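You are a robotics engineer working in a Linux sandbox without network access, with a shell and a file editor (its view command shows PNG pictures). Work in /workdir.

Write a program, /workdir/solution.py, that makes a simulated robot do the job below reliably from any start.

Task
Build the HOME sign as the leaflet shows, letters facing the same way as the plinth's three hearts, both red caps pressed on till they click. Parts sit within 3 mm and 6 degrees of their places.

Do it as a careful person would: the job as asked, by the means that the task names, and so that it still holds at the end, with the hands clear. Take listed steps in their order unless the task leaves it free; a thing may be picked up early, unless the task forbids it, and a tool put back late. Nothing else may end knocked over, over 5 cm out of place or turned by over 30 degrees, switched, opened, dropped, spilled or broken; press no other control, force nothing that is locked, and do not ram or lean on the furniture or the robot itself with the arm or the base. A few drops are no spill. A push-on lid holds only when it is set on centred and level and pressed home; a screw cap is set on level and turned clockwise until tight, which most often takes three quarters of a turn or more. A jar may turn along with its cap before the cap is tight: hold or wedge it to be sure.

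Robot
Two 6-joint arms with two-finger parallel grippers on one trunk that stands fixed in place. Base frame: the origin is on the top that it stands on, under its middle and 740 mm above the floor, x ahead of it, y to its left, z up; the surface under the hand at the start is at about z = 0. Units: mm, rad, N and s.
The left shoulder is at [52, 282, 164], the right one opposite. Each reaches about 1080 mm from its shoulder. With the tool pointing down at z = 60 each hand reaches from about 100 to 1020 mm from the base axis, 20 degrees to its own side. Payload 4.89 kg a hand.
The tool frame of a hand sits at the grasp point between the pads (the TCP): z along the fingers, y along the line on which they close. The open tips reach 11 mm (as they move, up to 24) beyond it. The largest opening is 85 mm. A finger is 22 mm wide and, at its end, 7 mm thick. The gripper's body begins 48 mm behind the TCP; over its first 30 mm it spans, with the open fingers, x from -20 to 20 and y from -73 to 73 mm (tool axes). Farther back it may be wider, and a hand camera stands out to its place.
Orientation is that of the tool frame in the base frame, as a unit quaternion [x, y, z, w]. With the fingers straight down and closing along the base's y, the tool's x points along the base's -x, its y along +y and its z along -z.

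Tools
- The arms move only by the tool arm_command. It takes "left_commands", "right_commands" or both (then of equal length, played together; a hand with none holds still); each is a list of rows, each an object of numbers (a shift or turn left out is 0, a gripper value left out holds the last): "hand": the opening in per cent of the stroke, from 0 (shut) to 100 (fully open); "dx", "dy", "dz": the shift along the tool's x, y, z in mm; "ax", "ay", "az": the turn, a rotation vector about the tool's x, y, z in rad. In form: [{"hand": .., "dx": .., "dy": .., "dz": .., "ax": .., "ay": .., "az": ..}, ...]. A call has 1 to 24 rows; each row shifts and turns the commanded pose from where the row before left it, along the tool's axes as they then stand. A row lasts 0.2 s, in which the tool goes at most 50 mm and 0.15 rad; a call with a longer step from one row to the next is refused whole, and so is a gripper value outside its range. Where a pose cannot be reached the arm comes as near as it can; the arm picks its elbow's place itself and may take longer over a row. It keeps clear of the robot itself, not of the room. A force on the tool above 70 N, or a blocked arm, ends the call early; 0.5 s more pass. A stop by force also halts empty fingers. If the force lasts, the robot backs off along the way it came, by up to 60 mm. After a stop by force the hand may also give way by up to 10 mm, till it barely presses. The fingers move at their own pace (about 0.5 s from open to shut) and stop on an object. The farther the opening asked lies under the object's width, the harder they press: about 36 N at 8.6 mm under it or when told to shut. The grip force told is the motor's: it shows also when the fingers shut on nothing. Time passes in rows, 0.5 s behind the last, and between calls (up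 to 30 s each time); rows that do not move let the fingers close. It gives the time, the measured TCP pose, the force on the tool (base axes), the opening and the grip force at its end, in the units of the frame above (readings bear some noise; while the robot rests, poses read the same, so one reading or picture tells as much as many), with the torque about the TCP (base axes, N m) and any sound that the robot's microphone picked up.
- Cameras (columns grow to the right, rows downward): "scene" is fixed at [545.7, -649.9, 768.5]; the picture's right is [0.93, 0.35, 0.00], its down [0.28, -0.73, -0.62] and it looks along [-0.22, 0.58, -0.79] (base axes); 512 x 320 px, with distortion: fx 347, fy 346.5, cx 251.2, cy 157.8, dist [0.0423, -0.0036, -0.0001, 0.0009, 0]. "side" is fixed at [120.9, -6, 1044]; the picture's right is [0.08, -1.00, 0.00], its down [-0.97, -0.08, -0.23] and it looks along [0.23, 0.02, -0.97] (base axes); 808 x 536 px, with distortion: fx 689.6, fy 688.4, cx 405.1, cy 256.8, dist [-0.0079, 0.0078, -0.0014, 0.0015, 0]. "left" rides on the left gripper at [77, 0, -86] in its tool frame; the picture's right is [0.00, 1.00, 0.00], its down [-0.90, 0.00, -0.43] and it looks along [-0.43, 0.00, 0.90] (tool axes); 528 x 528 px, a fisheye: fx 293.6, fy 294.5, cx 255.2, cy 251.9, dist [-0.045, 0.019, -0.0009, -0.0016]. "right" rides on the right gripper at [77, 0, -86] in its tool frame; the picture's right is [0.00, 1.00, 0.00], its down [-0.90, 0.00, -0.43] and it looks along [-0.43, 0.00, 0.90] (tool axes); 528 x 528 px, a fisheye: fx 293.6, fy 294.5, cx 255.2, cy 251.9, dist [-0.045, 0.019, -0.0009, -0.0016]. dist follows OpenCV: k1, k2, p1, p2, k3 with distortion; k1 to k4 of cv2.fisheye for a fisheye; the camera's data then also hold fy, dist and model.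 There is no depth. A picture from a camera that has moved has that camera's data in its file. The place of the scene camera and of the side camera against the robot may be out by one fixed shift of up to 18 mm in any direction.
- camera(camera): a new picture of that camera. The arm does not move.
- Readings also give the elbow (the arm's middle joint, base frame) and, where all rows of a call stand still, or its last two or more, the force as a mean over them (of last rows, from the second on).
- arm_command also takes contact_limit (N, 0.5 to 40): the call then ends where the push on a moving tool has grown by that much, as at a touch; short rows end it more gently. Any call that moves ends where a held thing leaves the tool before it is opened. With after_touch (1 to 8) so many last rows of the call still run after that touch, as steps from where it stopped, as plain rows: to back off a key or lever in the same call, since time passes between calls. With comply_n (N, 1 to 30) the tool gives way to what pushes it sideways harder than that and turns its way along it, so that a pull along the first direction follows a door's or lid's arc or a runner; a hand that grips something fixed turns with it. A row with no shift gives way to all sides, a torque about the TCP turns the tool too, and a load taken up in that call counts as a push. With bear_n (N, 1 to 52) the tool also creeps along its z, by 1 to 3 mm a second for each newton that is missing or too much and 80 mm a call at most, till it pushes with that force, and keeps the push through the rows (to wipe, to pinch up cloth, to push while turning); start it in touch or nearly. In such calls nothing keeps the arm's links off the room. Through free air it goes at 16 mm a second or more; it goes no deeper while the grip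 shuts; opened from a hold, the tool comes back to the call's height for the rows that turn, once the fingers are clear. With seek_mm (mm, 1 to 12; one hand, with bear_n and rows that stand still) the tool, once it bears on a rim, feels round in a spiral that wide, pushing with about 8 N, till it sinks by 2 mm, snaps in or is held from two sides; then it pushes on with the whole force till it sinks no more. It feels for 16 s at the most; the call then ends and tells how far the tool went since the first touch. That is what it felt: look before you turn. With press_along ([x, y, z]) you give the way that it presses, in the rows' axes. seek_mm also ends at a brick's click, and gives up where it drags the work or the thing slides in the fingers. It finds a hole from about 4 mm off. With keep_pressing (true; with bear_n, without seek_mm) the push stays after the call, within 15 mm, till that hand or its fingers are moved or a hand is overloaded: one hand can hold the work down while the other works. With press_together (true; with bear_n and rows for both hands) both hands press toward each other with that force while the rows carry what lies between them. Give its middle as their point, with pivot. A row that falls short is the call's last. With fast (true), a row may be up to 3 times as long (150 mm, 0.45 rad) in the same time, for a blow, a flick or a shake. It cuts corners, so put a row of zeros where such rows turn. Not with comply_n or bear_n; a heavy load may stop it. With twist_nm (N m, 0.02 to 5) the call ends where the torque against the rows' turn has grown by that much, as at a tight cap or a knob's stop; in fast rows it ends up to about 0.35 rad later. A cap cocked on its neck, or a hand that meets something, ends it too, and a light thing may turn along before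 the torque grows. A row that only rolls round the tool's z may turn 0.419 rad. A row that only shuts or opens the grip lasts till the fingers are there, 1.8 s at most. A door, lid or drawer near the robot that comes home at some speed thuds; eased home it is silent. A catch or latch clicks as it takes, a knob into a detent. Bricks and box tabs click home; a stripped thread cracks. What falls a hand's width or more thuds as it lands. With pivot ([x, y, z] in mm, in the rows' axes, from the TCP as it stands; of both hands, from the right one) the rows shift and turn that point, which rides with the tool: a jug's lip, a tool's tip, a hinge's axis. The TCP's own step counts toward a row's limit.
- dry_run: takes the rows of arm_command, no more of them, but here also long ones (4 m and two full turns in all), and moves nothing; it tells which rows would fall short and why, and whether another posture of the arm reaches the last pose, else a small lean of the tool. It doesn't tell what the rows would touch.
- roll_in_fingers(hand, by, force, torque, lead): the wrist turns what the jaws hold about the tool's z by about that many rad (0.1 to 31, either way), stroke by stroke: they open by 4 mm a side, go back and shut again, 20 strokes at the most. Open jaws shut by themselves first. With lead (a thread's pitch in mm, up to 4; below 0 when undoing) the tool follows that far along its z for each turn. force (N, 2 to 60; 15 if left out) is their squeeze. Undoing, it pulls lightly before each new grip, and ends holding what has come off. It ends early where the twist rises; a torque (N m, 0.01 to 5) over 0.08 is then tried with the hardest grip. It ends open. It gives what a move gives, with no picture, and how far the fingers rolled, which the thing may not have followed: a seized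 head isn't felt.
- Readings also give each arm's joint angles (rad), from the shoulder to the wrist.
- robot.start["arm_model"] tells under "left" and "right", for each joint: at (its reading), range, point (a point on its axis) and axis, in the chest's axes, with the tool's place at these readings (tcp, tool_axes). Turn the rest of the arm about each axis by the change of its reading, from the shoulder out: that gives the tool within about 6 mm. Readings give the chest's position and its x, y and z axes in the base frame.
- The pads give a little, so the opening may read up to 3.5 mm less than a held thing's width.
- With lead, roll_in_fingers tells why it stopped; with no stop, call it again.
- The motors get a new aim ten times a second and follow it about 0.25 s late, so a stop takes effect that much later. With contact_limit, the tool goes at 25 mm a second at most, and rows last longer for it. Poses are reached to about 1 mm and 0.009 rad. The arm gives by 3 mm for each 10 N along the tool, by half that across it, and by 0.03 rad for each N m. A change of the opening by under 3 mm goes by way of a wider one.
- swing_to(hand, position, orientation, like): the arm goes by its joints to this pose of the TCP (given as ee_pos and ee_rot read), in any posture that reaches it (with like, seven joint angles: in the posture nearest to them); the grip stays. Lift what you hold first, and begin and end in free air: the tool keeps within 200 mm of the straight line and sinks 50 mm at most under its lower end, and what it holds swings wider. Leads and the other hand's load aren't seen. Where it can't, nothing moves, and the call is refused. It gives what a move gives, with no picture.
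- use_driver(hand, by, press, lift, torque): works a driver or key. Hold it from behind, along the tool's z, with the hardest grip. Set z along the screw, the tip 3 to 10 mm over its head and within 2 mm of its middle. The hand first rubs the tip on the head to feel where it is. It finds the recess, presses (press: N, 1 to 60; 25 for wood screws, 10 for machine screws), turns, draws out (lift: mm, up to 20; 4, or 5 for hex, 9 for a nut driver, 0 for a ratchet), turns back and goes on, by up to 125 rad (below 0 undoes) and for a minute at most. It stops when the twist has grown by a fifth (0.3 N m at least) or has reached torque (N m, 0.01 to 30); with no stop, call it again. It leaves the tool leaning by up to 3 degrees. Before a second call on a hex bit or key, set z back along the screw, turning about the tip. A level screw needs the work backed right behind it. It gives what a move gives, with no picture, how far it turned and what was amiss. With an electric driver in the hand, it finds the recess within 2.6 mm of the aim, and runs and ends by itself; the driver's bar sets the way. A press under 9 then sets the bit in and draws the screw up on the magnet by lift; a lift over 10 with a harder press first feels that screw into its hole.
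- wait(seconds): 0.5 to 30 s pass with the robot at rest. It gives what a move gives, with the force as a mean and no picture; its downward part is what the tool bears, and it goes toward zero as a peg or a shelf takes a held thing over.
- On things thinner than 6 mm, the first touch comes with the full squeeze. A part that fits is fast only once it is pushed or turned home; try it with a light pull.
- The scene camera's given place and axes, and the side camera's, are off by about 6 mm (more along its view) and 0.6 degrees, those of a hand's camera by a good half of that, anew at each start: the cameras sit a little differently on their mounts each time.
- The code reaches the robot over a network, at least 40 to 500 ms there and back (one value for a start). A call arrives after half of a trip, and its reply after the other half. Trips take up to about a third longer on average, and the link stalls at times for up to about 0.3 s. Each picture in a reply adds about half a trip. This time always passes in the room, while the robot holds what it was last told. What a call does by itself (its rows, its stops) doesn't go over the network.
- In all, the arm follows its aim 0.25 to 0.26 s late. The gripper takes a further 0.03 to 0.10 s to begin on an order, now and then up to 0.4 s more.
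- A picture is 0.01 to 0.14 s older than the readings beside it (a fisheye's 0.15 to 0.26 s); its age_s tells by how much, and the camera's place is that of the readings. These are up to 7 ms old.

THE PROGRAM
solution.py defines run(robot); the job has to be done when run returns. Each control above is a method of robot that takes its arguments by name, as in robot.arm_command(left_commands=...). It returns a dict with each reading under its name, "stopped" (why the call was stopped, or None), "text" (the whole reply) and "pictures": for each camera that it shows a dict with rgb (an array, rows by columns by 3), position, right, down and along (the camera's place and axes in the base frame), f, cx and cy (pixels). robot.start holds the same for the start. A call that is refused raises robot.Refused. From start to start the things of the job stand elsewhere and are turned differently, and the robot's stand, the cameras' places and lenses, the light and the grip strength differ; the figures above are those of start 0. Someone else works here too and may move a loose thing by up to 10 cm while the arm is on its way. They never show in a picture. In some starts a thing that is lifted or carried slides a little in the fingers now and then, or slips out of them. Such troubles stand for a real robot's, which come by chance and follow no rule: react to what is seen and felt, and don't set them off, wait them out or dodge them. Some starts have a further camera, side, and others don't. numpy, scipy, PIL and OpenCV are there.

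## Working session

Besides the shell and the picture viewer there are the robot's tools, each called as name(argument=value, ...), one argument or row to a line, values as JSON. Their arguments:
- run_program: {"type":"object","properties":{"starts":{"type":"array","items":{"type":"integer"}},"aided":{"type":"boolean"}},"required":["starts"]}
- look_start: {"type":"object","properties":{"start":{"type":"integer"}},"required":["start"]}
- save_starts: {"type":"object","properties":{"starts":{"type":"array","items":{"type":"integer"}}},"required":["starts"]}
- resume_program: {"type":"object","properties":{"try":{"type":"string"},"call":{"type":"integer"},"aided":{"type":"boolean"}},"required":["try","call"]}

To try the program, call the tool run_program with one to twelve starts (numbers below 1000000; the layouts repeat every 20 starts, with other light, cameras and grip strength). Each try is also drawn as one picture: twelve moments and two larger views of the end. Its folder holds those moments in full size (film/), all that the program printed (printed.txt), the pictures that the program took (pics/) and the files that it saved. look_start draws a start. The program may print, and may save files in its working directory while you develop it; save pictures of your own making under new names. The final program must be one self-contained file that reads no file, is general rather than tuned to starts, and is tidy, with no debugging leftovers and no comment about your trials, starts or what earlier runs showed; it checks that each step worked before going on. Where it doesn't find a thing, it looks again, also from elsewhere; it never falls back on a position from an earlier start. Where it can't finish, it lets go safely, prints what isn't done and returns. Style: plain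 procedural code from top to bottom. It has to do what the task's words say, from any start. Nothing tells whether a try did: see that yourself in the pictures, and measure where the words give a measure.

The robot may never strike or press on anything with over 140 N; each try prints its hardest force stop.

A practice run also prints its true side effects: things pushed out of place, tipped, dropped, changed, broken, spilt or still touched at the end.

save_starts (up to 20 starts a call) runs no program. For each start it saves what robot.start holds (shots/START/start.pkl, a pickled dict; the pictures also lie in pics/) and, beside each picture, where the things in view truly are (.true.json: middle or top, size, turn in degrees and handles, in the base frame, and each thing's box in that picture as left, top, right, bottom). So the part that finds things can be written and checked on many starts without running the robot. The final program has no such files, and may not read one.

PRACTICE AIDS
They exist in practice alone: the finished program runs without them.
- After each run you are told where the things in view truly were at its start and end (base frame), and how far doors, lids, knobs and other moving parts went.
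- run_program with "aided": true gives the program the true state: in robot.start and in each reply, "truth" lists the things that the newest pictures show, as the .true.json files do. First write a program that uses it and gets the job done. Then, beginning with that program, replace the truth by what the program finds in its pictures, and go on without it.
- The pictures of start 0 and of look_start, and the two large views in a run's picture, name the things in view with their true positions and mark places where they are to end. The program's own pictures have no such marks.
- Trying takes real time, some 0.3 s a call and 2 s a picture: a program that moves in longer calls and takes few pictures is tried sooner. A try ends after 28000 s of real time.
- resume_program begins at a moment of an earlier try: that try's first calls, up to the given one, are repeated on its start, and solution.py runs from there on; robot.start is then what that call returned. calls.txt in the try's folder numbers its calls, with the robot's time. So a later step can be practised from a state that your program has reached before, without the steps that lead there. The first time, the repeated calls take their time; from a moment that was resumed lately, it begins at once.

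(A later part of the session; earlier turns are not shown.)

```bash
cd /workdir/w; cat src/p5*.py
```

```text
# ---------------------------------------------------------------- finding ways

CARRY_HEIGHT = 134.0   # clears the sign, even with a load that has slid down in the fingers


def obstacles(job, but=None):
    """Boxes of the table, of what lies beyond the work area, and of all known things but the held and the named one."""
    low, high = work_area(job)
    boxes = [box(pose(), (-2000, -2000, -100), (2000, 2000, 0)), box(pose(), (-2000, -2000, 0), (2000, low[1], 2000)),
             box(pose(), (-2000, high[1], 0), (2000, 2000, 2000))]
    return boxes + [b for name, T in places(job).items() if name not in (job.held, but) for b in solids(name, T)]


def load_solids(job, hand, T):
    return solids(job.held, T @ job.grip) if job.held and hand == job.hand else []


def room(job, hand, T, width, around, load=()):
    """The least room that fingers, hand, load and arm leave round them with the tool at T; very low if out of reach."""
    q = joints(job.arm, hand, T, 0.03)
    if q is None:
        return -1000.0
    boxes = hand_solids(T, width) + list(load)
    fingers = gaps(boxes, around + ROBOT_BODY).min(1)
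    fingers[7:10] -= 3
    return min(fingers.min(), gaps(arm_solids(job.arm, hand, q), around).min() - 3)


def routes(job, hand, A, B, width):
    """Chains of poses from A to B, up, across and down, that keep clear of all known things."""
    around = obstacles(job)

    def clear(poses, margin):
        return all(room(job, hand, T, width, around, load_solids(job, hand, T)) > margin for T in poses)

    def raised(T, height):
        underside = extent(finger_solids(T, width) + load_solids(job, hand, T))[0][2]
        return shifted(T, max(0, height - underside) * Z)

    if not clear([B, shifted(B, 20 * Z)], 1):
        return
    for margin, height, straight in itertools.product((7, 2), CARRY_HEIGHT + np.array([0, 50, 120, 200]), (True, False)):
        over_a, over_b = raised(A, height), raised(B, height)
        across = [over_a] + sweep(job.arm, hand, over_a, over_b, straight)
        if clear([between(over_b, B, s) for s in (0, 0.3, 0.6)], 1) and clear(eased(across, 45)[3:-1], margin):
            yield across + [B]


def way_to(job, hand, target, onward=()):
    """A safe way for the hand to a pose, from which the arm can also go on to the onward poses; or None."""
    use_hand(job, hand)
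    start = tool_pose(job, hand)
    for poses in itertools.islice(routes(job, hand, start, target, opening(job, hand)), 4):
        verdict = rehearse(job, hand, eased([start, *poses, *onward], 45))
        if "short" not in verdict:
            return poses
        if "no clear posture" in verdict:
            break
    return None


def try_going(job, hand, target, onward=()):
    poses = way_to(job, hand, target, onward)
    if poses:
        follow(job, hand, poses)
    return bool(poses)


def go(job, hand, target):
    """Takes the hand to a pose, if need be by way of the free space on its own side."""
    if not (try_going(job, hand, target) or try_going(job, hand, ready_pose(hand)) and try_going(job, hand, target)):
        raise Trouble(f"the {hand} hand has no free way to {target[:3, 3].round()}")


def ready_pose(hand):
    return pointing_down((345, 150 * SIDE[hand], 300))


def park(job, hand):
    target = parking_pose(job.arm, hand)
    if apart(tool_pose(job, hand), target)[0] > 20:
        go(job, hand, ready_pose(hand))
        follow(job, hand, [target])


def use_hand(job, hand):
    """Makes this the working hand; the other one gets out of its way."""
    if hand != job.hand:
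        if job.hand:
            park(job, job.hand)
        job.hand = hand
        follow(job, hand, [ready_pose(hand)])


def awkwardness(job, hand, point):
    """Grows as a point lies nearer to the arm's base, or farther from it, than is easy."""
    radius = np.linalg.norm((point * (1, SIDE[hand], 1) - job.arm.base)[:2])
    return max(0, 330 - radius) / 200 + max(0, radius - 600) / 400


def reach_cost(job, hand, point):
    """Favours the hand that is at work already, and places in the middle of its range."""
    return 0.15 * (hand != job.hand) + awkwardness(job, hand, point)


def viewpoints(job, name, hands, earlier, aside):
    """Hands and poses from which a thing shows well, best first: from other sides than in the earlier views.

    The camera should look past the thing by about the angle aside.
    """
    T, kind = places(job)[name], kind_of(name)
    distance, slant = {"plinth": (250, 0.62), "rail": (215, 0.4), "block": (185, 0.68), "cap": (160, 0.6)}[kind]
    seen_from = [(unit((v.given[:3, 3] - T[:3, 3]) * (1, 1, 0)), v.given[:3, 0]) for v in earlier]
    options = []
    for hand, azimuth, twist, lean, far in itertools.product(hands, np.arange(16) * np.pi / 8, (0, -0.7, 0.7, -1.1, 1.1),
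                                                             (0, 0.25, -0.3), (1, 1.3, 1.8)):
        side = np.array([-np.cos(azimuth), -np.sin(azimuth), 0])
        tool = pointing_down((0, 0, 0), azimuth + twist, lean)
        tool[:3, 3] = T[:3, 3] + far * distance * (np.sin(slant) * side + np.cos(slant) * Z) - apply(tool, CAMERA_MOUNT[:3, 3])
        novelty = min([np.linalg.norm(side - s) + np.linalg.norm(tool[:3, 1] - y) for s, y in seen_from], default=0)
        turn = np.linalg.norm(tool[:3, 1] - tool_pose(job, hand)[:3, 1])
        cost = (1.5 if aside else 0.6) * abs(twist - aside) + abs(lean) + far - 0.5 * min(novelty, 3.3) + 0.1 * turn
        options.append((cost + 2 * reach_cost(job, hand, T[:3, 3]), hand, tool))
    options.sort(key=lambda option: option[0])
    around, fallback = obstacles(job), []
    for _, hand, tool in options:
        width = opening(job, hand)
        if room(job, hand, tool, width, around, load_solids(job, hand, tool)) > 15:
            view = SimpleNamespace(**{**vars(job.views[hand]), "given": tool @ CAMERA_MOUNT,
                                      "fingers": finger_solids(tool, width) + load_solids(job, hand, tool)})
            shown = visible(job, view, apply(T, outline(kind, apply(inverse(T), view.given[:3, 3]))[0]), name, 3).mean()
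            if shown > 0.85 - 0.04 * len(job.seated) * (name == "plinth"):
                yield hand, tool
            else:
                fallback.append((shown, hand, tool))
    yield from (option[1:] for option in sorted(fallback, key=lambda option: -option[0]))


# ---------------------------------------------------------------- choosing a grip

DEPTHS = {"block": (7, 1, -5, -11), "rail": (4.2, 2.5, 0.5), "cap": (8.3, 6, 3.5, 1)}   # of the fingertips, past the middle
GAPS = ((8, 4), (5, 3), (4, 1.5), (3, 0))   # between a finger and the thing, and to spare beside the finger
ASLANT = {"block": 0.42, "rail": 1.2, "cap": 0.5}   # tangent of a tilt from which the thing settles flat
MOST_LEAN = 1.0
AXES = np.array([X, -X, Y, -Y, Z, -Z])


def turns_to_make(name, T):
    """Which of a thing's own directions should point up when it is put down, the best first.

    One that has fallen over is put down aslant, so that it settles on a better face; failing that, as it lies.
    """
    resting = AXES[np.argmax(AXES @ T[2, :3])]
    if resting[2] > 0 or resting[2] < 0 and name == "rail":
        return [resting]
    better = AXES[:4] if resting[2] < 0 else AXES[4:] if name == "rail" else [Z]
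    return [unit(axis + ASLANT[kind_of(name)] * resting) for axis in better] + [resting]


def grip_options(job, name, T, up, most):
    """Grips on a thing at T, best first, with which the hand leans by at most so much once the thing's up points up."""
    kind = kind_of(name)
    lines = {"block": AXES, "rail": AXES[2:], "cap": [*circle(np.arange(24) * np.pi / 12), Z, -Z]}[kind]
    leans = np.radians([0, *(s * a for a in (8, 16, 24, 32, 40, 48) for s in (-1, 1))][:9 if kind == "rail" else None])
    slides = {"block": (0,), "rail": (0, -15, 15, -30, 30, -48, 48), "cap": (0, -4, 4)}[kind]
    options = []
    for hand, line, lean in itertools.product(HANDS, lines, leans):
        across = T[:3, :3] @ line
        down = unit(across * across[2] - Z)
        square = pose(T[:3, 3], np.column_stack([np.cross(across, down), across, down]))
        fingers = np.cos(lean) * down + np.sin(lean) * square[:3, 0]
        final_lean = np.arccos(np.clip(-fingers @ T[:3, :3] @ up, -1, 1))
        if abs(across[2]) > 0.6 or final_lean > most:
            continue
        width = 2 * HALF[kind][0] if kind == "cap" else 2 * np.abs(line) @ HALF[kind]
        cost = reach_cost(job, hand, T[:3, 3] - 200 * fingers) + 1.5 * max(abs(lean), final_lean) + abs(across[2])
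        cost += 0.04 * np.linalg.norm(across - tool_pose(job, hand)[:3, 1])
        rolls = [0] + [roll * np.sign(across[2]) for roll in (0.12, 0.24) if roll < abs(across[2]) + 0.03]
        for (rank, depth), (tight, gap), roll, slide in itertools.product(enumerate(DEPTHS[kind]), enumerate(GAPS), rolls, slides):
            options.append((cost + 0.25 * rank + 0.2 * tight + abs(roll) + abs(slide / slides[-1] * 0.8 if slide else 0),
                            hand, square, width, lean, depth, gap, roll, slide))
    options.sort(key=lambda option: option[0])
    for _, hand, square, width, lean, depth, (gap, spare), roll, slide in options:
        offset = pose(turn=lean * Y) @ pose((0, 0, depth - finger_reach(width)))
        centred = square @ pose(slide * X)
        yield SimpleNamespace(hand=hand, tool=centred @ pose(turn=roll * X) @ offset, grip=inverse(centred @ offset) @ T,
                              width=width, gap=gap, spare=spare, up=up)


def leaves_room(job, plan, around):
    """Whether the hand can come down round the thing, with what the plan wants to spare, and shut."""
    around, wide = [(T, half + (plan.spare, plan.spare, 0)) for T, half in around], plan.width + 2 * plan.gap
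    return all(room(job, plan.hand, T, width, around) > 1
               for T, width in ((plan.tool, wide), (plan.tool, plan.width), (plan.tool @ pose(-45 * Z), wide)))


def can_set_down(job, hand, goal, grip, width, around):
    """Whether the hand has room to bring a thing, held so, down to the goal and to let go."""
    tool = goal @ inverse(grip)
    return -tool[2, 2] > np.cos(MOST_LEAN + 0.1) and all(room(job, hand, T, w, around) > 0.8 for T, w in (
        (tool, width), (tool, width + 8), (tool @ pose(-30 * Z), width + 8), (shifted(tool, 75 * Z), width)))


def free_seats(job, name):
    taken = [T[:3, 3] for T in job.seated.values()]
    return [T for T in seats(name) if not any(np.allclose(T[:3, 3], spot, atol=8) for spot in taken)]


def usable_seats(job, hand, name, grip, width, tool):
    """The seats on the plinth for which the hand has room with this grip, those with the least turning first."""
    around, plinth = obstacles(job, name), job.things["plinth"]
    for seat in sorted(free_seats(job, name), key=lambda seat: apart(plinth @ seat @ inverse(grip), tool)[1]):
        if can_set_down(job, hand, plinth @ seat, grip, width, around):
            yield plinth @ seat


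def first_reachable(job, hand, goals, grip):
    """The first of some goals for a thing, held so, to which the arm has a way; or None."""
    for goal in itertools.islice(goals, 4):
        tool = goal @ inverse(grip)
        if way_to(job, hand, shifted(tool, 95 * Z), [tool]):
            return goal
    return None


def free_spots(job, name, T, up):
    """Poses with room all round, the nearest first, in which a thing that is now at T could stand with up pointing up."""
    kind, around = kind_of(name), obstacles(job, name) + ROBOT_BODY
    turned = Rotation.align_vectors([Z], [T[:3, :3] @ up])[0].as_matrix() @ T[:3, :3]
    cells = [np.array([x, y, floor]) for x in range(200, 600, 40) for y in range(-560, 561, 40) for floor in (0, TRAY_FLOOR)]
    cells.sort(key=lambda cell: np.linalg.norm(cell - T[:3, 3] * (1, 1, 0)))
    taken = [T]
    for cell, yaw in itertools.product(cells, np.arange(4) * np.pi / 4):
        spot = pose(cell + np.abs(up) @ HALF[kind] * Z, pose(turn=yaw * Z)[:3, :3] @ turned)
        if all(np.linalg.norm((spot - other)[:2, 3]) > 30 for other in taken):
            low, high = extent(solids(name, inverse(levelled(spot)) @ spot))
            if gaps([box(levelled(spot), low + (-28, -28, 1), high + (28, 28, 0))], around).min() > 0:
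                taken.append(spot)
                for turn in np.arange(0, 2 * np.pi, np.pi if kind == "rail" else np.pi / 2):
                    yield pose(spot[:3, 3], pose(turn=turn * Z)[:3, :3] @ spot[:3, :3])


def good_spots(job, name, T, up):
    """For each hand, some free spots within its easy reach, from which the thing can also be taken on."""
    around, spots = obstacles(job, name), {hand: [] for hand in HANDS}
    for spot in free_spots(job, name, T, up):
        hands = [hand for hand in HANDS if len(spots[hand]) < 32 and awkwardness(job, hand, spot[:3, 3]) < 0.3]
        onward = itertools.islice(grip_options(job, name, spot, turns_to_make(name, spot)[0], MOST_LEAN), 250)
        if hands and (np.abs(up).max() < 1 or up[2] > 0 or any(leaves_room(job, plan, around) for plan in onward)):
            for hand in hands:
                spots[hand].append(spot)
    return spots


def usable_spots(job, hand, name, grip, width, spots):
    """The spots at which the hand has room to put the thing down."""
    around = obstacles(job, name)
    return (spot for spot in spots[hand] if can_set_down(job, hand, spot, grip, width, around))
```

```bash
cd /workdir/w; cat src/p6*.py src/p7*.py
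```

```text
# ---------------------------------------------------------------- looking about

LOOKOUTS = [(345, 150, 300, 0), (370, 400, 280, 0), (300, 0, 230, 1.57), (300, 0, 230, -1.57), (400, 560, 230, 0),
            (300, 200, 230, 3.0), (420, 380, 200, 1.57), (420, 380, 200, -1.57), (180, 130, 200, 0), (560, 420, 230, 0)]


def picture(job, hand):
    job.reading = job.robot.wait(seconds=0.5)
    job.views[hand] = make_view(job, hand, job.robot.camera(camera=hand)["pictures"][hand])
    return job.views[hand]


def look(job, hand):
    view = picture(job, hand)
    take_stock(job, view)
    return view


def look_at(job, name, hands, earlier, aside=0.0):
    """A new view of a thing."""
    if name not in places(job):
        raise Trouble(f"the {name} is not where it was")
    for hand, target in itertools.islice(viewpoints(job, name, hands, earlier, aside), 12):
        if try_going(job, hand, target):
            return look(job, hand)
    raise Trouble(f"no hand gets a view of the {name}")


def missing(job):
    return [name for name in ("plinth", *TRAYS, *PARTS) if name not in places(job) and name not in job.seated]


def first_look(job):
    """Finds the leaflet, which stands in the hands' way, from both sides."""
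    views = []
    for x in (0, -50, 40):
        for hand in HANDS:
            follow(job, hand, [shifted(ready_pose(hand), x * X)])
            views.append(picture(job, hand))
        leaflet = find_leaflet(job, views)
        if leaflet is not None:
            follow(job, "left", [parking_pose(job.arm, "left")])
            job.things["leaflet"] = leaflet
            for view in views:
                take_stock(job, view)
            return
    raise Trouble("the leaflet is not to be seen")


def survey(job, wanted):
    """Looks over the table, from more and more places, until the wanted things are found."""
    for stops in (LOOKOUTS[:2], LOOKOUTS[2:]):
        for hand in [job.hand] + [other for other in HANDS if other != job.hand and not job.held]:
            for x, y, z, yaw in stops:
                if not set(wanted) & set(missing(job)):
                    return
                if try_going(job, hand, pointing_down((x, y * SIDE[hand], z), yaw)):
                    look(job, hand)
    lost = set(wanted) & set(missing(job))
    if lost:
        raise Trouble(f"not to be seen: {', '.join(sorted(lost))}")


def calibrate(job, hand):
    """Corrects the camera's place on the hand, from where the plinth seems to be in views all round it."""
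    tried, views, sightings = [], [], []
    while len(views) < 6 and len(tried) < 9:
        tried.append(look_at(job, "plinth", [hand], tried, (0, 0.7, -0.7)[len(tried) % 3]))
        if confirmed(job, tried[-1], "plinth", job.things["plinth"]):
            views.append(tried[-1])
            sightings.append(job.things["plinth"][:3, 3])
    if len(views) >= 3:
        height = REST_HEIGHT["plinth"]
        slopes = np.vstack([np.hstack([view.given[:3, :3], -np.eye(3, 2)]) for view in views] + [0.1 * np.eye(3, 5)])
        solved = np.linalg.lstsq(slopes, np.append(height * Z - sightings, np.zeros(3)), rcond=None)[0]
        job.mount[hand] = pose(solved[:3])
        guess = pose((*solved[3:], height), levelled(job.things["plinth"])[:3, :3])
        T = fit(job, "plinth", guess, views, ON_TABLE, (7, 5, 4, 3, 2, 2), calibrate=True)
        borne_out = [evidence(job, "plinth", T, view).edges for view in views]
        if min(borne_out) > 0.5 and np.mean(borne_out) > 0.7:
            job.things["plinth"] = T
            job.calibrated.add(hand)
            return views
    job.mount[hand] = np.eye(4)
    job.things.pop("plinth")
    raise Trouble(f"the {hand} camera's views of the plinth do not agree")


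def study(job, name, views=()):
    """Looks at a thing from several sides, until its pose and the way it faces are certain."""
    views = list(views)
    for _ in range(6):
        if len(views) >= 2 and name in job.things:
            if name == "plinth":
                T = fit(job, name, job.things[name], views, ON_TABLE)
            else:
                T = fit_any_tilt(job, name, job.things[name], views)
            if min(evidence(job, name, T, view).edges for view in views) < 0.55:
                views = views[-1:]
            else:
                T, clearness = read_faces(job, name, T, views) if name in STROKES else (T, np.inf)
                job.things[name] = T
                if clearness > 8:
                    job.studied.add(name)
                if clearness > 8 or len(views) >= 4:
                    return views
        views.append(look_at(job, name, [job.hand] if job.held else sorted(job.calibrated), views))
    job.things.pop(name, None)
    raise Trouble(f"the views of the {name} do not agree")


# ---------------------------------------------------------------- handling

GRIP_PLAY = 1.5   # how much deeper than planned a thing may sit in the fingers


def settle(job, hand, target, tolerance=0.35):
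    """Takes out what the arm misses of a nearby pose; its joints move in small steps, so the last of it by halves."""
    for attempt in range(8):
        here = tool_pose(job, hand)
        distance, angle = np.linalg.norm((target[:3, 3] - here[:3, 3]) * (1, 1, 0.5)), apart(here, target)[1]
        if distance < tolerance + 0.06 * attempt and angle < 0.006 + 0.002 * tolerance + 0.0005 * attempt:
            return
        goal = target if distance > 1.5 else between(here, target, 0.55)
        if command(job, hand, rows_through(eased([here, goal], 12)) + [{"dx": 0.0}]):
            raise Trouble(f"the {hand} hand was stopped: {job.reading['stopped']}")
    if apart(tool_pose(job, hand), target)[0] > tolerance + 2.5:
        raise Trouble(f"the {hand} hand does not get to {target[:3, 3].round()}")


def feel_toward(job, hand, by, limit):
    """Shifts the hand slowly until it touches something; tells why it was stopped, or None."""
    start, count = tool_pose(job, hand), int(np.linalg.norm(by) / 4) + 1
    return command(job, hand, rows_through([shifted(start, by * k / count) for k in range(count + 1)]), contact_limit=limit)


def shift(job, hand, by, step=15.0):
    start = tool_pose(job, hand)
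    follow(job, hand, [shifted(start, by)], step)


def pick(job, name, plan, chances):
    """From above a thing, takes hold of it as planned, and lifts it."""
    hand, planned = plan.hand, job.things[name]
    view = look(job, hand)
    T = fit(job, name, planned, [view], (0.5, 0.5, 0.3, 0.004, 0.004, 0.01))
    if apart(T, planned)[0] > 3.5 or evidence(job, name, T, view).edges < 0.5:
        raise Trouble(f"the {name} has moved")
    job.things[name], tool = T, T @ inverse(planned) @ plan.tool
    if min(room(job, hand, tool, width, obstacles(job, name)) for width in (plan.width, plan.width + 2 * plan.gap)) < -0.5:
        raise Trouble(f"something is in the way beside the {name}")
    settle(job, hand, tool @ pose((0, 0, -HALF[kind_of(name)][2] - 14)), 0.7)
    stopped = feel_toward(job, hand, tool[:3, 3] - tool_pose(job, hand)[:3, 3], 6)
    if stopped and apart(tool_pose(job, hand), tool)[0] > 2.5:
        raise Trouble(f"the fingers met something on their way to the {name}")
    if not stopped:
        settle(job, hand, tool, 0.4)
    set_opening(job, hand, 0)
    job.studied.discard(name)
    if not plan.width - 4 < opening(job, hand) < plan.width + 3:
        raise Trouble(f"the fingers did not get the {name}")
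    grip = plan.grip.copy()
    grip[[0, 2], 3] += (inverse(tool_pose(job, hand)) @ tool)[[0, 2], 3]
    job.held, job.grip, job.width, job.up, job.chances = name, grip, plan.width, plan.up, chances
    del job.things[name]
    shift(job, hand, (CARRY_HEIGHT - extent(solids(name, T))[0][2]) * Z, 25)
    check_hold(job)


def check_hold(job):
    if opening(job, job.hand) < job.width - 5:
        raise Trouble(f"the {job.held} has slipped out of the fingers")


def measure_grip(job, view):
    """Finds how the held thing sits in the fingers: it may slide, and turn about their closing line."""
    tool, name = tool_pose(job, job.hand), job.held
    spread = (0.7, 0.3, 0.7, 0.005, 0.02, 0.005) if name in CAPS else (2, 0.3, 2, 0.005, 0.04, 0.005)
    down = unit(-tool[2, :3] * (1, 0, 1))
    for slides, turns in (((0, 4, 8), (0, -0.12, 0.12)), (range(0, 30, 4), (0, -0.12, 0.12, -0.3, 0.3))):
        guesses = [nudged(tool @ job.grip, np.append(slide * down, turn * Y), tool[:3, :3])
                   for slide, turn in itertools.product(slides, (0,) if name in CAPS else turns)]
        options = [fit(job, name, guess, [view], spread, (6, 4, 3, 2, 2), tool[:3, :3]) for guess in guesses]
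        T = options[np.argmax([merit(job, name, T, [view]) + 0.04 * (i == 0) for i, T in enumerate(options)])]
        edges = evidence(job, name, T, view).edges
        if edges > 0.75:
            break
    if edges < 0.45:
        job.chances = 0
        raise Trouble(f"the {name} sits oddly in the fingers")
    job.grip = inverse(tool) @ T


def let_go(job):
    """Opens the fingers a little, draws them back along their own length, and opens them fully in free air."""
    hand, name = job.hand, job.held
    set_opening(job, hand, job.width + 9)
    job.held = None
    back = tool_pose(job, hand) @ pose(-(HALF[kind_of(name)][2] + 22) * Z)
    follow(job, hand, [back, shifted(back, max(0, 110 - back[2, 3]) * Z)], 15)
    set_opening(job, hand, 85)


def put_down(job):
    """Sets the held thing down on a free spot."""
    hand, name = job.hand, job.held
    spots = good_spots(job, name, places(job)[name], job.up)
    spot = first_reachable(job, hand, usable_spots(job, hand, name, job.grip, job.width, spots), job.grip)
    if spot is None:
        raise Trouble(f"there is no free spot for the {name}")
    go(job, hand, shifted(spot, 60 * Z) @ inverse(job.grip))
    check_hold(job)
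    look(job, hand)
    if gaps(solids(name, shifted(spot, 2 * Z)), obstacles(job)).min() < 0:
        raise Trouble(f"the spot for the {name} is not free")
    settle(job, hand, shifted(spot, 35 * Z) @ inverse(job.grip), 1.5)
    feel_toward(job, hand, -42 * Z, 4)
    check_hold(job)
    let_go(job)
    shift(job, hand, 80 * Z)
    look(job, hand)


def track_plinth(job, view):
    """Corrects the plinth's pose from a close picture."""
    T = fit(job, "plinth", job.things["plinth"], [view], IN_PLACE, (4, 3, 2, 2))
    if evidence(job, "plinth", T, view).edges < 0.55:
        job.studied.discard("plinth")
        take_stock(job, view)
        raise Trouble("the plinth has moved")
    job.things["plinth"] = T
    return T


def line_up(job, seat):
    """Brings the held part just over its dowels, by eye; returns the seat's pose."""
    hand, name = job.hand, job.held
    half = HALF[kind_of(name)][2]
    goal = job.things["plinth"] @ seat
    go(job, hand, shifted(goal, (CARRY_HEIGHT + half - goal[2, 3]) * Z) @ inverse(job.grip))
    rise = dowel_tip(seat[0, 3] if name in BLOCKS else 78) + half - seat[2, 3] + 4
    for _ in range(5):
        check_hold(job)
        view = picture(job, hand)
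        measure_grip(job, view)
        goal = track_plinth(job, view) @ seat
        if not can_set_down(job, hand, goal, shifted(job.grip, GRIP_PLAY * Z), job.width, obstacles(job)):
            raise Trouble(f"the {name} has slid too far in the fingers")
        target = shifted(goal, rise * Z) @ inverse(job.grip)
        distance, angle = apart(tool_pose(job, hand), target)
        settle(job, hand, target)
        if distance < 1.4 and angle < 0.02:
            return goal
    raise Trouble(f"the {name} does not come to rest over its dowel")


def height_over(job, goal):
    return places(job)[job.held][2, 3] - goal[2, 3]


def press(job, newtons, **options):
    """Pushes straight down."""
    down = -tool_pose(job, job.hand)[2, :3]
    command(job, job.hand, [{"dx": 0.0}] * 8, bear_n=newtons, press_along=down.tolist(), **options)


def insert(job, goal):
    """Lowers the held part onto its dowels until it is seated, a cap until it clicks, and lets go."""
    hand, name = job.hand, job.held
    seat = inverse(job.things["plinth"]) @ goal
    goal = line_up(job, seat)
    job.clicked = False
    feel_toward(job, hand, -(height_over(job, goal) + 3) * Z, 8)
    if height_over(job, goal) > 3 and job.chances < 2:   # feeling round may drag the plinth, so it comes late
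        press(job, 8, seek_mm=3.5)
    check_hold(job)
    if height_over(job, goal) > 3 and not job.clicked:
        raise Trouble(f"the {name} did not go down on its dowel")
    for newtons in (11, 15) if name in CAPS else ():
        if not job.clicked:
            press(job, newtons)
    job.seated[name] = seat
    if job.clicked:
        job.loose.discard(name)
    let_go(job)
    if name not in CAPS or name in job.loose:
        check_seat(job, name)


def sits(name, T, goal):
    """Whether a part at T is in its place."""
    distance, angle = apart(T, goal)
    return distance < 2.2 and (angle < 0.06 or name in CAPS and T[2, 2] > 0.9)


def check_seat(job, name):
    """Looks whether a part sits in its place; if not, it counts as lying about again."""
    view, seat = picture(job, job.hand), job.seated.pop(name)
    job.things[name] = job.things["plinth"] @ seat
    goal = track_plinth(job, view) @ seat
    job.things[name] = fit(job, name, goal, [view], (1, 1, 1, 0.01, 0.01, 0.1))
    if evidence(job, name, job.things[name], view).edges < 0.5 or not sits(name, job.things[name], goal):
        job.studied.discard("plinth")
        raise Trouble(f"the {name} does not sit in its place")
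    del job.things[name]
    job.seated[name] = seat


def press_cap(job, name):
    """Presses a cap that sits loosely on its dowel home with the shut fingertips."""
    top = apply(job.things["plinth"] @ job.seated[name], (HALF["cap"][2] + finger_reach(0)) * Z)
    for hand, yaw in itertools.product(sorted(HANDS, key=lambda hand: reach_cost(job, hand, top)), np.arange(8) * np.pi / 4):
        touching = pointing_down(top, yaw)
        if try_going(job, hand, shifted(touching, 30 * Z), [touching]):
            check_seat(job, name)
            set_opening(job, hand, 0)
            settle(job, hand, shifted(touching, 8 * Z), 0.6)
            job.clicked = False
            feel_toward(job, hand, -14 * Z, 6)
            for newtons in (15, 25, 35):
                if not job.clicked:
                    press(job, newtons)
            job.loose.discard(name)
            shift(job, hand, 40 * Z)
            set_opening(job, hand, 85)
            if not job.clicked:
                print(f"the {name} is pressed down hard, but no click was heard")
            return
    raise Trouble(f"no hand has a way to the {name}")


# ---------------------------------------------------------------- the job

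MOST_EFFORT = 28   # steps and troubles spent on one part before giving up


def next_parts(job):
    """The parts of the leaflet's first unfinished step."""
    for step in (BLOCKS, ["rail"], CAPS):
        todo = [name for name in step if name not in job.seated or name in job.loose]
        if todo:
            return todo
    return []


def approach(job, name, up, most_lean, goals_for):
    """Brings a hand over a thing, with the best grip for which there is also a goal; returns that plan, or None."""
    around, refused = obstacles(job, name), []

    def promising(plan):
        alike = [other for other in refused if other.hand == plan.hand and other.tool[:3, 2] @ plan.tool[:3, 2] > 0.995]
        return len(alike) < 3 and all(apart(other.tool, plan.tool)[1] > 0.3 for other in alike) and leaves_room(job, plan, around)

    for plan in itertools.islice(filter(promising, grip_options(job, name, job.things[name], up, most_lean)), 300):
        goals = list(itertools.islice(goals_for(plan), 4))
        if not goals:
            continue
        use_hand(job, plan.hand)
        if first_reachable(job, plan.hand, goals, plan.grip) is not None:
            set_opening(job, plan.hand, plan.width + 2 * plan.gap)
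            if try_going(job, plan.hand, plan.tool @ pose(-50 * Z), [plan.tool]):
                return plan
        refused.append(plan)
        if len(refused) > 30:
            break
    return None


def fetch(job, name):
    """Takes a part up for its seat or, where it lies too awkwardly for that, to put it down in a better way."""
    study(job, name)
    T = job.things[name]
    if name in job.studied:
        for seat in free_seats(job, name):
            if sits(name, T, job.things["plinth"] @ seat):
                del job.things[name]
                job.seated[name] = seat
                return
        up = np.sign(T[2, 2]) * Z if name == "rail" else Z
        plan = approach(job, name, up, 0.6, lambda p: usable_seats(job, p.hand, name, p.grip, p.width, p.tool))
        if plan:
            return pick(job, name, plan, chances=4)
    for up in turns_to_make(name, T):
        spots = good_spots(job, name, T, up)
        plan = approach(job, name, up, MOST_LEAN, lambda p: usable_spots(job, p.hand, name, p.grip, p.width, spots))
        if plan:
            return pick(job, name, plan, chances=0)
    raise Trouble(f"no hand gets a grip on the {name}")


def deliver(job):
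    """Seats the held part if it can be; otherwise puts it down, to take it anew."""
    hand, goal = job.hand, None
    if job.chances > 0:
        job.chances -= 1
        goals = usable_seats(job, hand, job.held, shifted(job.grip, GRIP_PLAY * Z), job.width, tool_pose(job, hand))
        goal = first_reachable(job, hand, goals, job.grip)
    if goal is None:
        put_down(job)
    else:
        insert(job, goal)


def get_ready(job):
    """Makes sure of the cameras, the things on the table and the way the plinth faces."""
    if "leaflet" not in job.things:
        first_look(job)
    survey(job, ["plinth"])
    for hand in sorted(set(HANDS) - job.calibrated, key=lambda hand: hand != job.hand):
        views = calibrate(job, hand)
        for x, y, z, yaw in LOOKOUTS[:2]:
            if try_going(job, hand, pointing_down((x, y * SIDE[hand], z), yaw)):
                look(job, hand)
        if len(job.calibrated) == len(HANDS):
            survey(job, PARTS)
            study(job, "plinth", views)
    if "plinth" not in job.studied:
        study(job, "plinth")
    if "plinth" not in job.studied:
        raise Trouble("the plinth's hearts are not to be seen")


def advance(job, name):
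    """Does the next thing that the sign needs, on the way to seating this part."""
    get_ready(job)
    if job.held:
        deliver(job)
    elif name in job.seated:
        press_cap(job, name)
    else:
        survey(job, [name])
        fetch(job, name)


def recover(job):
    """After a trouble: up into free air, with the part if it is still held, and a new look."""
    hand = job.hand
    job.reading = job.robot.wait(seconds=1.5)
    if job.held and opening(job, hand) < job.width - 5:
        job.held = None
    if not job.held and tool_pose(job, hand)[2, 3] < 130 and opening(job, hand) > 5:
        set_opening(job, hand, opening(job, hand) + 4)
    shift(job, hand, max(0, 190 - tool_pose(job, hand)[2, 3]) * Z)
    if not job.held:
        set_opening(job, hand, 85)
    look(job, hand)


def lower_and_let_go(job):
    feel_toward(job, job.hand, -tool_pose(job, job.hand)[2, 3] * Z, 4)
    let_go(job)


def attempt(step, job, *arguments):
    """Runs a step and tells whether it went without trouble."""
    try:
        step(job, *arguments)
        return True
    except Trouble as trouble:
        print(trouble)
        return False


def run(robot):
    job = SimpleNamespace(robot=robot, reading=robot.start, arm=read_arm(robot.start), hand="right", clicked=False,
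                          white={}, views={}, mount={hand: np.eye(4) for hand in HANDS}, calibrated=set(),
                          things={}, studied=set(), seated={}, loose=set(CAPS),
                          held=None, grip=None, width=None, up=None, chances=0)
    effort = dict.fromkeys(PARTS, 0)
    while next_parts(job):
        name = job.held or min(next_parts(job), key=lambda part: effort[part] // (MOST_EFFORT // 2))
        if effort[name] >= MOST_EFFORT + 4 * bool(job.held):
            break
        effort[name] += 1
        if not attempt(advance, job, name):
            effort[name] += 1
            attempt(recover, job)
    for step in (put_down, lower_and_let_go):
        if job.held:
            attempt(step, job)
    attempt(go, job, job.hand, ready_pose(job.hand))
    undone = [name for name in PARTS if name not in job.seated or name in job.loose]
    print(f"not done: {', '.join(undone)} not in place" if undone else "the sign is built")
```

```bash
cd /workdir/w; cat tracing.py; cat drops.py; cat dev.py; cat res.py; cat t5.py; cat t10.py; cat ed.py; ls ../runs | tail -20; nproc; free -g
```

```text
# ---- development tracing
import pickle, time, traceback, functools
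np.set_printoptions(suppress=True, linewidth=250, precision=2)
_D = SimpleNamespace(log=None, depth=0, job=None, shots=[], truth={}, calls=0, t0=time.time())
_NAMES={'sign plinth':'plinth','black letter block':'H block','white letter block':'heart block','blue letter block':'M block','purple letter block':'E block','sign rail':'rail'}
def _log(*a):
    print('  '*_D.depth+' '.join(str(x) for x in a), file=_D.log, flush=True)
def _s(x):
    if isinstance(x,np.ndarray) and x.shape==(4,4):
        return 'T(%.1f %.1f %.1f|y%.1f t%.1f)'%(*x[:3,3],np.degrees(np.arctan2(x[1,0],x[0,0])),np.degrees(np.arccos(min(1,abs(x[2,2])))))
    if isinstance(x,SimpleNamespace):
        if hasattr(x,'rgb'): return 'view%d'%x.n
        if hasattr(x,'gap'): return 'plan(%s %s w%.0f gap%d grip%s)'%(x.hand,_s(x.tool),x.width,x.gap,x.grip[:3,3])
        return '' if hasattr(x,'robot') else str({k:round(float(v),2) for k,v in vars(x).items()})
    if isinstance(x,(list,tuple)): return '['+','.join(_s(y) for y in x[:6])+']'
    if isinstance(x,(float,np.floating)): return '%.2f'%x
    return str(x)
def _wrap(name,after=None,quiet=False):
    f=globals()[name]
    @functools.wraps(f)
    def g(*a,**k):
        if a and hasattr(a[0],'robot'): _D.job=a[0]
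        if not quiet: name=='survey' and not set(a[1])&set(missing(a[0])) or _log('>',name,*[_s(x) for x in a],k or '','@%d'%_D.calls)
        _D.depth+=1
        try: r=f(*a,**k)
        except Trouble as e:
            if not hasattr(e,'logged'): _log('!! TROUBLE',e); e.logged=1
            raise
        finally: _D.depth-=1
        if after: after(r,*a,**k)
        return r
    globals()[name]=g
def _err(name,T):
    c=[t for t in _D.truth.values() if _NAMES.get(t['name'])==name or ('cap' in name and 'cap' in t['name'])]
    if not c: return ''
    t=min(c,key=lambda t:np.linalg.norm(T[:3,3]-t['centre']))
    return 'err %s yaw %.1f (true tilt %s)'%(T[:3,3]-t['centre']+(31*Z if name=='plinth' else 0),(np.degrees(np.arctan2(T[1,0],T[0,0]))-t['yaw']+180)%360-180,t['tilt'])
class _Robot:
    def __init__(s,r): s.r=r; s.start=r.start; s.Refused=r.Refused
    def __getattr__(s,n):
        def f(**k):
            r=getattr(s.r,n)(**k); _D.calls+=1
            for t in (r.get('truth') or []) if n=='camera' else []:
                _D.truth[t['name']+(str(sum(x['name']==t['name'] for x in r['truth'][:r['truth'].index(t)])) if 'cap' in t['name'] else '')]=t
            if n=='dry_run' and 'short' in r['text']: _log('   dry:',r['text'][:200].replace('\n',' '))
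            if n=='arm_command':
                h='left' if 'left_commands' in k else 'right'; o={a:b for a,b in k.items() if 'commands' not in a and 'along' not in a}
                snd=[l for l in r['text'].split('\n') if not l.startswith(('left','right','chest','time','stopped in','truth','head pan')) and l.strip()]
                if o or r['stopped'] or snd or 'hand' in k[h+'_commands'][0]:
                    _log('   cmd',h,len(k[h+'_commands']),o,'stop:',(r['stopped'] or '').replace('the force on the tool changed by as much as was asked','TOUCH').split('; the comm')[0],'pos',np.array(r[h+'_ee_pos']),'F',np.array(r[h+'_contact_force']),'w',r[h+'_grip_width'],'t',r['time_s'],*snd)
            return r
        return f
def _after_picture(v,job,hand):
    v.n=len(_D.shots); _D.shots.append(dict(h=hand,pic=v.lens,T=tool_pose(job,hand),w=opening(job,hand),things=dict(job.things),seated=dict(job.seated),held=job.held,grip=job.grip,mount=dict(job.mount),white=dict(job.white),truth=list(_D.truth.values())))
    _log(' picture',v.n,hand,_s(tool_pose(job,hand)))
_take_stock=take_stock
def take_stock(job,view):
    old=dict(job.things); _take_stock(job,view)
    for n in sorted(set(old)|set(job.things)):
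        if n not in job.things: _log('  stock: LOST',n,_s(old[n]))
        elif n not in old or apart(old[n],job.things[n])[0]>6: _log('  stock:',n,'from '+_s(old[n]) if n in old else 'new',_s(job.things[n]),_err(n,job.things[n]))
_settle=settle
def settle(job,hand,target,*a):
    n=_D.calls; e0=tool_pose(job,hand)[:3,3]-target[:3,3]; _settle(job,hand,target,*a); T=tool_pose(job,hand)
    _log(' settle',*a,'calls',_D.calls-n,'from',e0,'to',T[:3,3]-target[:3,3],'mrad',1000*rotation_vector(T[:3,:3]@target[:3,:3].T))
for _n in ('first_look','survey','fetch','pick','put_down','insert','line_up','let_go','recover','park','check_seat','press_cap'):
    if _n in globals(): _wrap(_n)
_wrap('picture',_after_picture,True)
_wrap('calibrate',lambda r,job,h:_log(' mount',job.mount[h][:3,3],1000*rotation_vector(job.mount[h][:3,:3]),[round(float(evidence(job,'plinth',job.things['plinth'],v).edges),2) for v in r]))
_wrap('study',lambda r,job,n,*a:_log(' studied',n,_s(job.things[n]),_err(n,job.things[n]),[round(float(evidence(job,n,job.things[n],v).edges),2) for v in r]))
_wrap('read_faces',lambda r,*a:_log(' faces',_s(r)),True)
_wrap('measure_grip',lambda r,job,v:_log(' grip',job.grip[:3,3],'tilt(y) %.1f'%np.degrees(np.arcsin(job.grip[0,2])),_s(evidence(job,job.held,places(job)[job.held],v)),'plinth',_s(job.things.get('plinth')),_s(evidence(job,'plinth',job.things['plinth'],v))),True)
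_wrap('height_over',lambda r,*a:_log(' height over %.2f'%r),True)
_run=run
def run(robot):
    _D.log=open('log.txt','w')
    try: _run(_Robot(robot))
    except Exception:
        _log(traceback.format_exc()); raise
    finally:
        _log('END calls',_D.calls,'pictures',len(_D.shots),'real %.0f s'%(time.time()-_D.t0),'robot t',_D.job.reading['time_s']); pickle.dump(_D.shots,open('shots.pkl','wb'))


# ---- development only: lets parts fall on purpose, to practise picking them up again
_dropped=set(); _insert=insert
def insert(job,goal):
    name=job.held
    if name not in _dropped and name in DROP:
        _dropped.add(name); T=tool_pose(job,job.hand); rng=np.random.default_rng(int(abs(T[0,3])*100))
        B=shifted(goal,(CARRY_HEIGHT+HALF[kind_of(name)][2]-goal[2,3])*Z)@inverse(job.grip)
        f=float(np.clip(rng.uniform(-0.1,1.15),0,1))
        turn=rng.uniform(0.05,0.45)*rng.choice([-1,1])*(X if name=='rail' or rng.random()<0.4 else Y)
        try_going(job,job.hand,shifted(between(T,B,f),12*Z)@pose(turn=turn))
        _log('!! TEST DROP',name,'f %.2f'%f,_s(places(job)[name]))
        set_opening(job,job.hand,85); job.held=None
        raise Trouble('test drop')
    _insert(job,goal)
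import sys, pickle, glob, time, re
import numpy as np, cv2
np.set_printoptions(suppress=True,linewidth=200,precision=2)
src=''.join(open(f).read() for f in sorted(glob.glob('/workdir/w/src/p*.py')))
open('/workdir/w/sol.py','w').write(src)
from sol import *
from common import load, truth
CORNERS=np.array(list(itertools.product((-1,1),repeat=3)),float)
def fake_job():
    j=SimpleNamespace(white={},mount={h:np.eye(4) for h in HANDS},things={},seated={},held=None,studied=set(),calibrated=set(HANDS),hand=None,arm=read_arm(load(0)))
    return j
def view_of(job,s):
    T=s['T'] if 'T' in s else pose(*s['pose']); h=s['h']; w=s['w'] if 'w' in s else s['st'][h+'_grip_width']
    job.reading={h+'_ee_pos':T[:3,3],h+'_ee_rot':Rotation.from_matrix(T[:3,:3]).as_quat(),h+'_grip_width':w}
    return make_view(job,h,s['pic'])
NAMES={'sign plinth':'plinth','black letter block':'H block','white letter block':'heart block','blue letter block':'M block','purple letter block':'E block','sign rail':'rail','letter tray':'first tray','rail tray':'second tray','sign leaflet':'leaflet'}
def true_things(tr):
    out={}
    for t in tr:
        n=NAMES.get(t['name'])
        if t['name']=='red dowel cap':
            if any(np.allclose(out[c][:2,3],t['centre'][:2]) for c in CAPS if c in out): continue
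            n=CAPS[CAPS[0] in out]
        if n is None: continue
        T=pose(t['centre'],np.radians(t['yaw'])*Z)
        if n=='plinth': T[2,3]=19
        if n=='leaflet': T=pose((*t['centre'][:2],0),(np.radians(t['yaw'])+np.pi/2)*Z)@pose((-96.5,0,0))
        out[n]=T
    return out
def draw(job,v,things,k=2,im=None):
    im=cv2.resize(np.clip(v.rgb[...,::-1],0,255).astype(np.uint8),None,fx=k,fy=k,interpolation=cv2.INTER_CUBIC)
    cam=camera_pose(job,v)
    def dots(P,col):
        for u in project(v.lens,cam,P):
            if abs(u).max()<2000: cv2.circle(im,(int((u[0]*k+(k-1)/2)*16),int((u[1]*k+(k-1)/2)*16)),14,col,-1,cv2.LINE_AA,4)
    for n,T in things.items():
        if n=='boxes':
            for B,h in T:
                for a,b in itertools.combinations(CORNERS,2):
                    if (a!=b).sum()==1: dots(apply(B,h*(a+np.linspace(0,1,25)[:,None]*(b-a))),(255,255,0))
            continue
        if n=='leaflet':
            dots(apply(T,np.linspace(-210,210,60)[:,None]*Y),(0,255,255))
            for s in(-210,210): dots(apply(T@pose(turn=-LEAFLET_SLOPE*Y),np.linspace(0,LEAFLET_LENGTH,40)[:,None]*X+s*Y),(0,255,255))
            continue
        P=apply(T,outline(kind_of(n),apply(inverse(T),cam[:3,3]))[0]); ok=visible(job,v,P,n)
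        dots(P[ok],(0,255,0)); dots(P[~ok],(255,0,255))
    return im
def sheet(ims,cols,f='a.png'):
    h=max(i.shape[0] for i in ims); w=max(i.shape[1] for i in ims)
    ims=[np.pad(i,((0,h-i.shape[0]),(0,w-i.shape[1]),(0,0))) for i in ims]
    ims+=[ims[0]*0]*(-len(ims)%cols)
    cv2.imwrite('/workdir/w/'+f,np.vstack([np.hstack(ims[i:i+cols]) for i in range(0,len(ims),cols)]))
def replay(run):
    S=pickle.load(open(f'/workdir/runs/{run}/shots.pkl','rb')); job=fake_job(); job.views={}
    def at(i):
        s=S[i]; job.white=dict(s['white']); job.mount=dict(s['mount']); job.things=dict(s['things']); job.seated=dict(s['seated']); job.held=s['held']; job.grip=s['grip']; job.hand=s['h']; job.calibrated={h for h in HANDS if abs(job.mount[h]-np.eye(4)).max()>0}
        v=view_of(job,s); job.views[s['h']]=v; return v
    return S,job,at
import sys,glob,re
for d in sorted(glob.glob('/workdir/runs/%s_start*'%sys.argv[1])):
    L=open(d+'/log.txt').read().split('\n')
    print(d.split('/')[-1],[l for l in L if 'END' in l][-1:], 'seeks',sum('seek_mm' in l for l in L),'put_downs',sum('> put_down' in l for l in L),'dry',sum('dry:' in l for l in L),'snaps',sum('snap' in l for l in L))
    for i,l in enumerate(L):
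        if ('TROUBLE' in l and 'test drop' not in l) or 'Error' in l or 'TEST DROP' in l: print('    %d:'%(i+1),l.strip()[:230])
from dev import *
import sol
from common import truth
kind=sys.argv[1]; rng=np.random.default_rng(int(sys.argv[2]))
def set_tool(job,h,T,w=85):
    job.reading.update({h+'_ee_pos':T[:3,3],h+'_ee_rot':Rotation.from_matrix(T[:3,:3]).as_quat(),h+'_grip_width':w})
sol.robot_reaches=lambda *a:True
def follow(job,h,poses,step=0): set_tool(job,h,poses[-1],opening(job,h))
sol.follow=follow
sol.set_opening=lambda job,h,w: job.reading.update({h+'_grip_width':w})
sol.study=lambda job,n,*a: job.studied.add(n)
def pick(job,name,plan,chances):
    set_tool(job,plan.hand,shifted(plan.tool,110*Z),plan.width); job.held,job.grip,job.width,job.up,job.chances=name,plan.grip,plan.width,plan.up,chances; del job.things[name]
    job.log.append('%s%s lean%.0f'%('SEAT ' if chances else '',plan.hand[0],np.degrees(np.arccos(-plan.tool[2,2]))))
sol.pick=pick
for s in range(20):
    job=fake_job(); job.reading={}; job.hand='right'; job.log=[]; job.loose=set()
    set_tool(job,'right',ready_pose('right')); set_tool(job,'left',parking_pose(job.arm,'left'))
    job.things=true_things(truth(s))
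    name={'block':list(BLOCKS)[rng.integers(4)],'cap':CAPS[0],'rail':'rail'}[kind]
    for n in PARTS[:PARTS.index(name)]: job.things.pop(n,None); job.seated[n]=seats(n)[0]
    if name not in job.things or 'plinth' not in job.things or 'leaflet' not in job.things: print(s,'skip'); continue
    home=job.things.pop(name)[:3,3]
    turns={'block':[X*np.pi/2,-X*np.pi/2,Y*np.pi/2,-Y*np.pi/2,X*np.pi],'cap':[X*np.pi/2],'rail':[X*np.pi/2]}[kind]; turn=turns[rng.integers(len(turns))]
    while True:
        R=pose(turn=rng.uniform(0,6.3)*Z)@pose(turn=turn); f=rng.uniform(0,1)**2
        p=(1-f)*home+f*job.things['plinth'][:3,3]+rng.normal(size=3)*50
        ok=False
        for fl in (0,5):
            p[2]=fl+np.abs(R[2,:3])@HALF[kind]+0.01; T=pose(p,R[:3,:3])
            if gaps(solids(name,T),obstacles(job)+ROBOT_BODY).min()>0: ok=True; break
        if ok: break
    if len(sys.argv)>3 and s<int(sys.argv[3]): continue
    job.things[name]=T; t=time.time(); res="?"; import faulthandler; faulthandler.dump_traceback_later(150,exit=True)
    try:
        for k in range(6):
            fetch(job,name)
            if job.chances: res='ok'; break
            spots=good_spots(job,name,places(job)[name],job.up)
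            spot=first_reachable(job,job.hand,usable_spots(job,job.hand,name,job.grip,job.width,spots),job.grip)
            if spot is None: raise Trouble('no spot')
            job.log[-1]+='>%.0f@%s'%(np.degrees(np.arccos(-(spot@inverse(job.grip))[2,2])),spot[:2,3].round())
            up=spot[2,:3]; ax=AXES[np.argmax(AXES@up)] if kind!='rail' or abs(up[2])<0.5 else np.sign(up[2])*Z
            R=Rotation.align_vectors([Z],[spot[:3,:3]@ax])[0].as_matrix()@spot[:3,:3]
            fl=spot[2,3]-np.abs(up)@HALF[kind]
            job.things[name]=pose((*spot[:2,3],fl+np.abs(ax)@HALF[kind]),R); job.held=None; set_tool(job,job.hand,ready_pose(job.hand))
    except Trouble as e: res=str(e)
    print(s,name,T[:3,3].round(),turn.round(1),res,job.log,'%.0fs'%(time.time()-t),flush=True)
from dev import *
S,job,at=replay(sys.argv[1])
ims=[]
for i in map(int,sys.argv[2:]):
    v=at(i); ims.append(draw(job,v,{n:T for n,T in places(job).items() if n not in TRAYS+('leaflet',)},k=2)[100:1000,100:950])
    tr={t['name']:(t['centre'],t['yaw'],t['tilt']) for t in S[i]['truth']}
    if job.held: print(i,job.held,places(job)[job.held][:3,3],[x for n,x in tr.items() if NAMES.get(n)==job.held],evidence(job,job.held,places(job)[job.held],v))
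sheet(ims,2)
import re,glob
def P(n): return glob.glob('/workdir/w/src/p%d_*.py'%n)[0]
def sub(n,a,b):
    f=P(n) if isinstance(n,int) else n; s=open(f).read(); assert s.count(a)==1,(f,a,s.count(a))
    open(f,'w').write(s.replace(a,b))
def block(n,name,new):
    f=P(n); s=open(f).read()
    m=re.search(r'^def %s\(.*?(?=^\n\n|\Z)'%name,s,re.S|re.M); assert m,name
    open(f,'w').write(s[:m.start()]+(new.strip('\n')+'\n'+s[m.end():] if new else s[m.end()+2:]))
013_start48
013_start49
013_start50
014_start50
014_start51
014_start52
014_start53
014_start54
014_start55
014_start56
014_start57
014_start58
014_start59
015_start54
016_start60
016_start63
016_start66
016_start72
016_start74
016_start78
2
               total        used        free      shared  buff/cache   available
Mem:               3           0           3           0           0           3
Swap:              0           0           0
```

```bash
cd /workdir; ls runs/016_start72 | head; tail -60 runs/016_start72/printed.txt
```

```text
calls.txt
film
film.png
log.txt
pics
printed.txt
shots.pkl
solution.py
test drop
the H block has slid too far in the fingers
test drop
the right hand did not arrive: stopped in row 9 (right hand): the held thing left the tool; the commanded pose is now the measured one
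test drop
the left hand did not arrive: stopped in row 7 (left hand): the held thing left the tool; the commanded pose is now the measured one
test drop
the left hand did not arrive: stopped in row 8 (left hand): the held thing left the tool; the commanded pose is now the measured one
test drop
test drop
test drop
the fingers did not get the second cap
the right hand did not arrive: stopped in row 4 (right hand): the held thing left the tool; the commanded pose is now the measured one
the fingers did not get the second cap
the right hand did not arrive: stopped in row 4 (right hand): the held thing left the tool; the commanded pose is now the measured one
no hand gets a grip on the second cap
no hand gets a grip on the second cap
no hand gets a grip on the second cap
no hand gets a grip on the second cap
no hand gets a grip on the second cap
no hand gets a grip on the second cap
no hand gets a grip on the second cap
no hand gets a grip on the second cap
no hand gets a grip on the second cap
the second cap has moved
no hand gets a grip on the second cap
not done: second cap not in place
```

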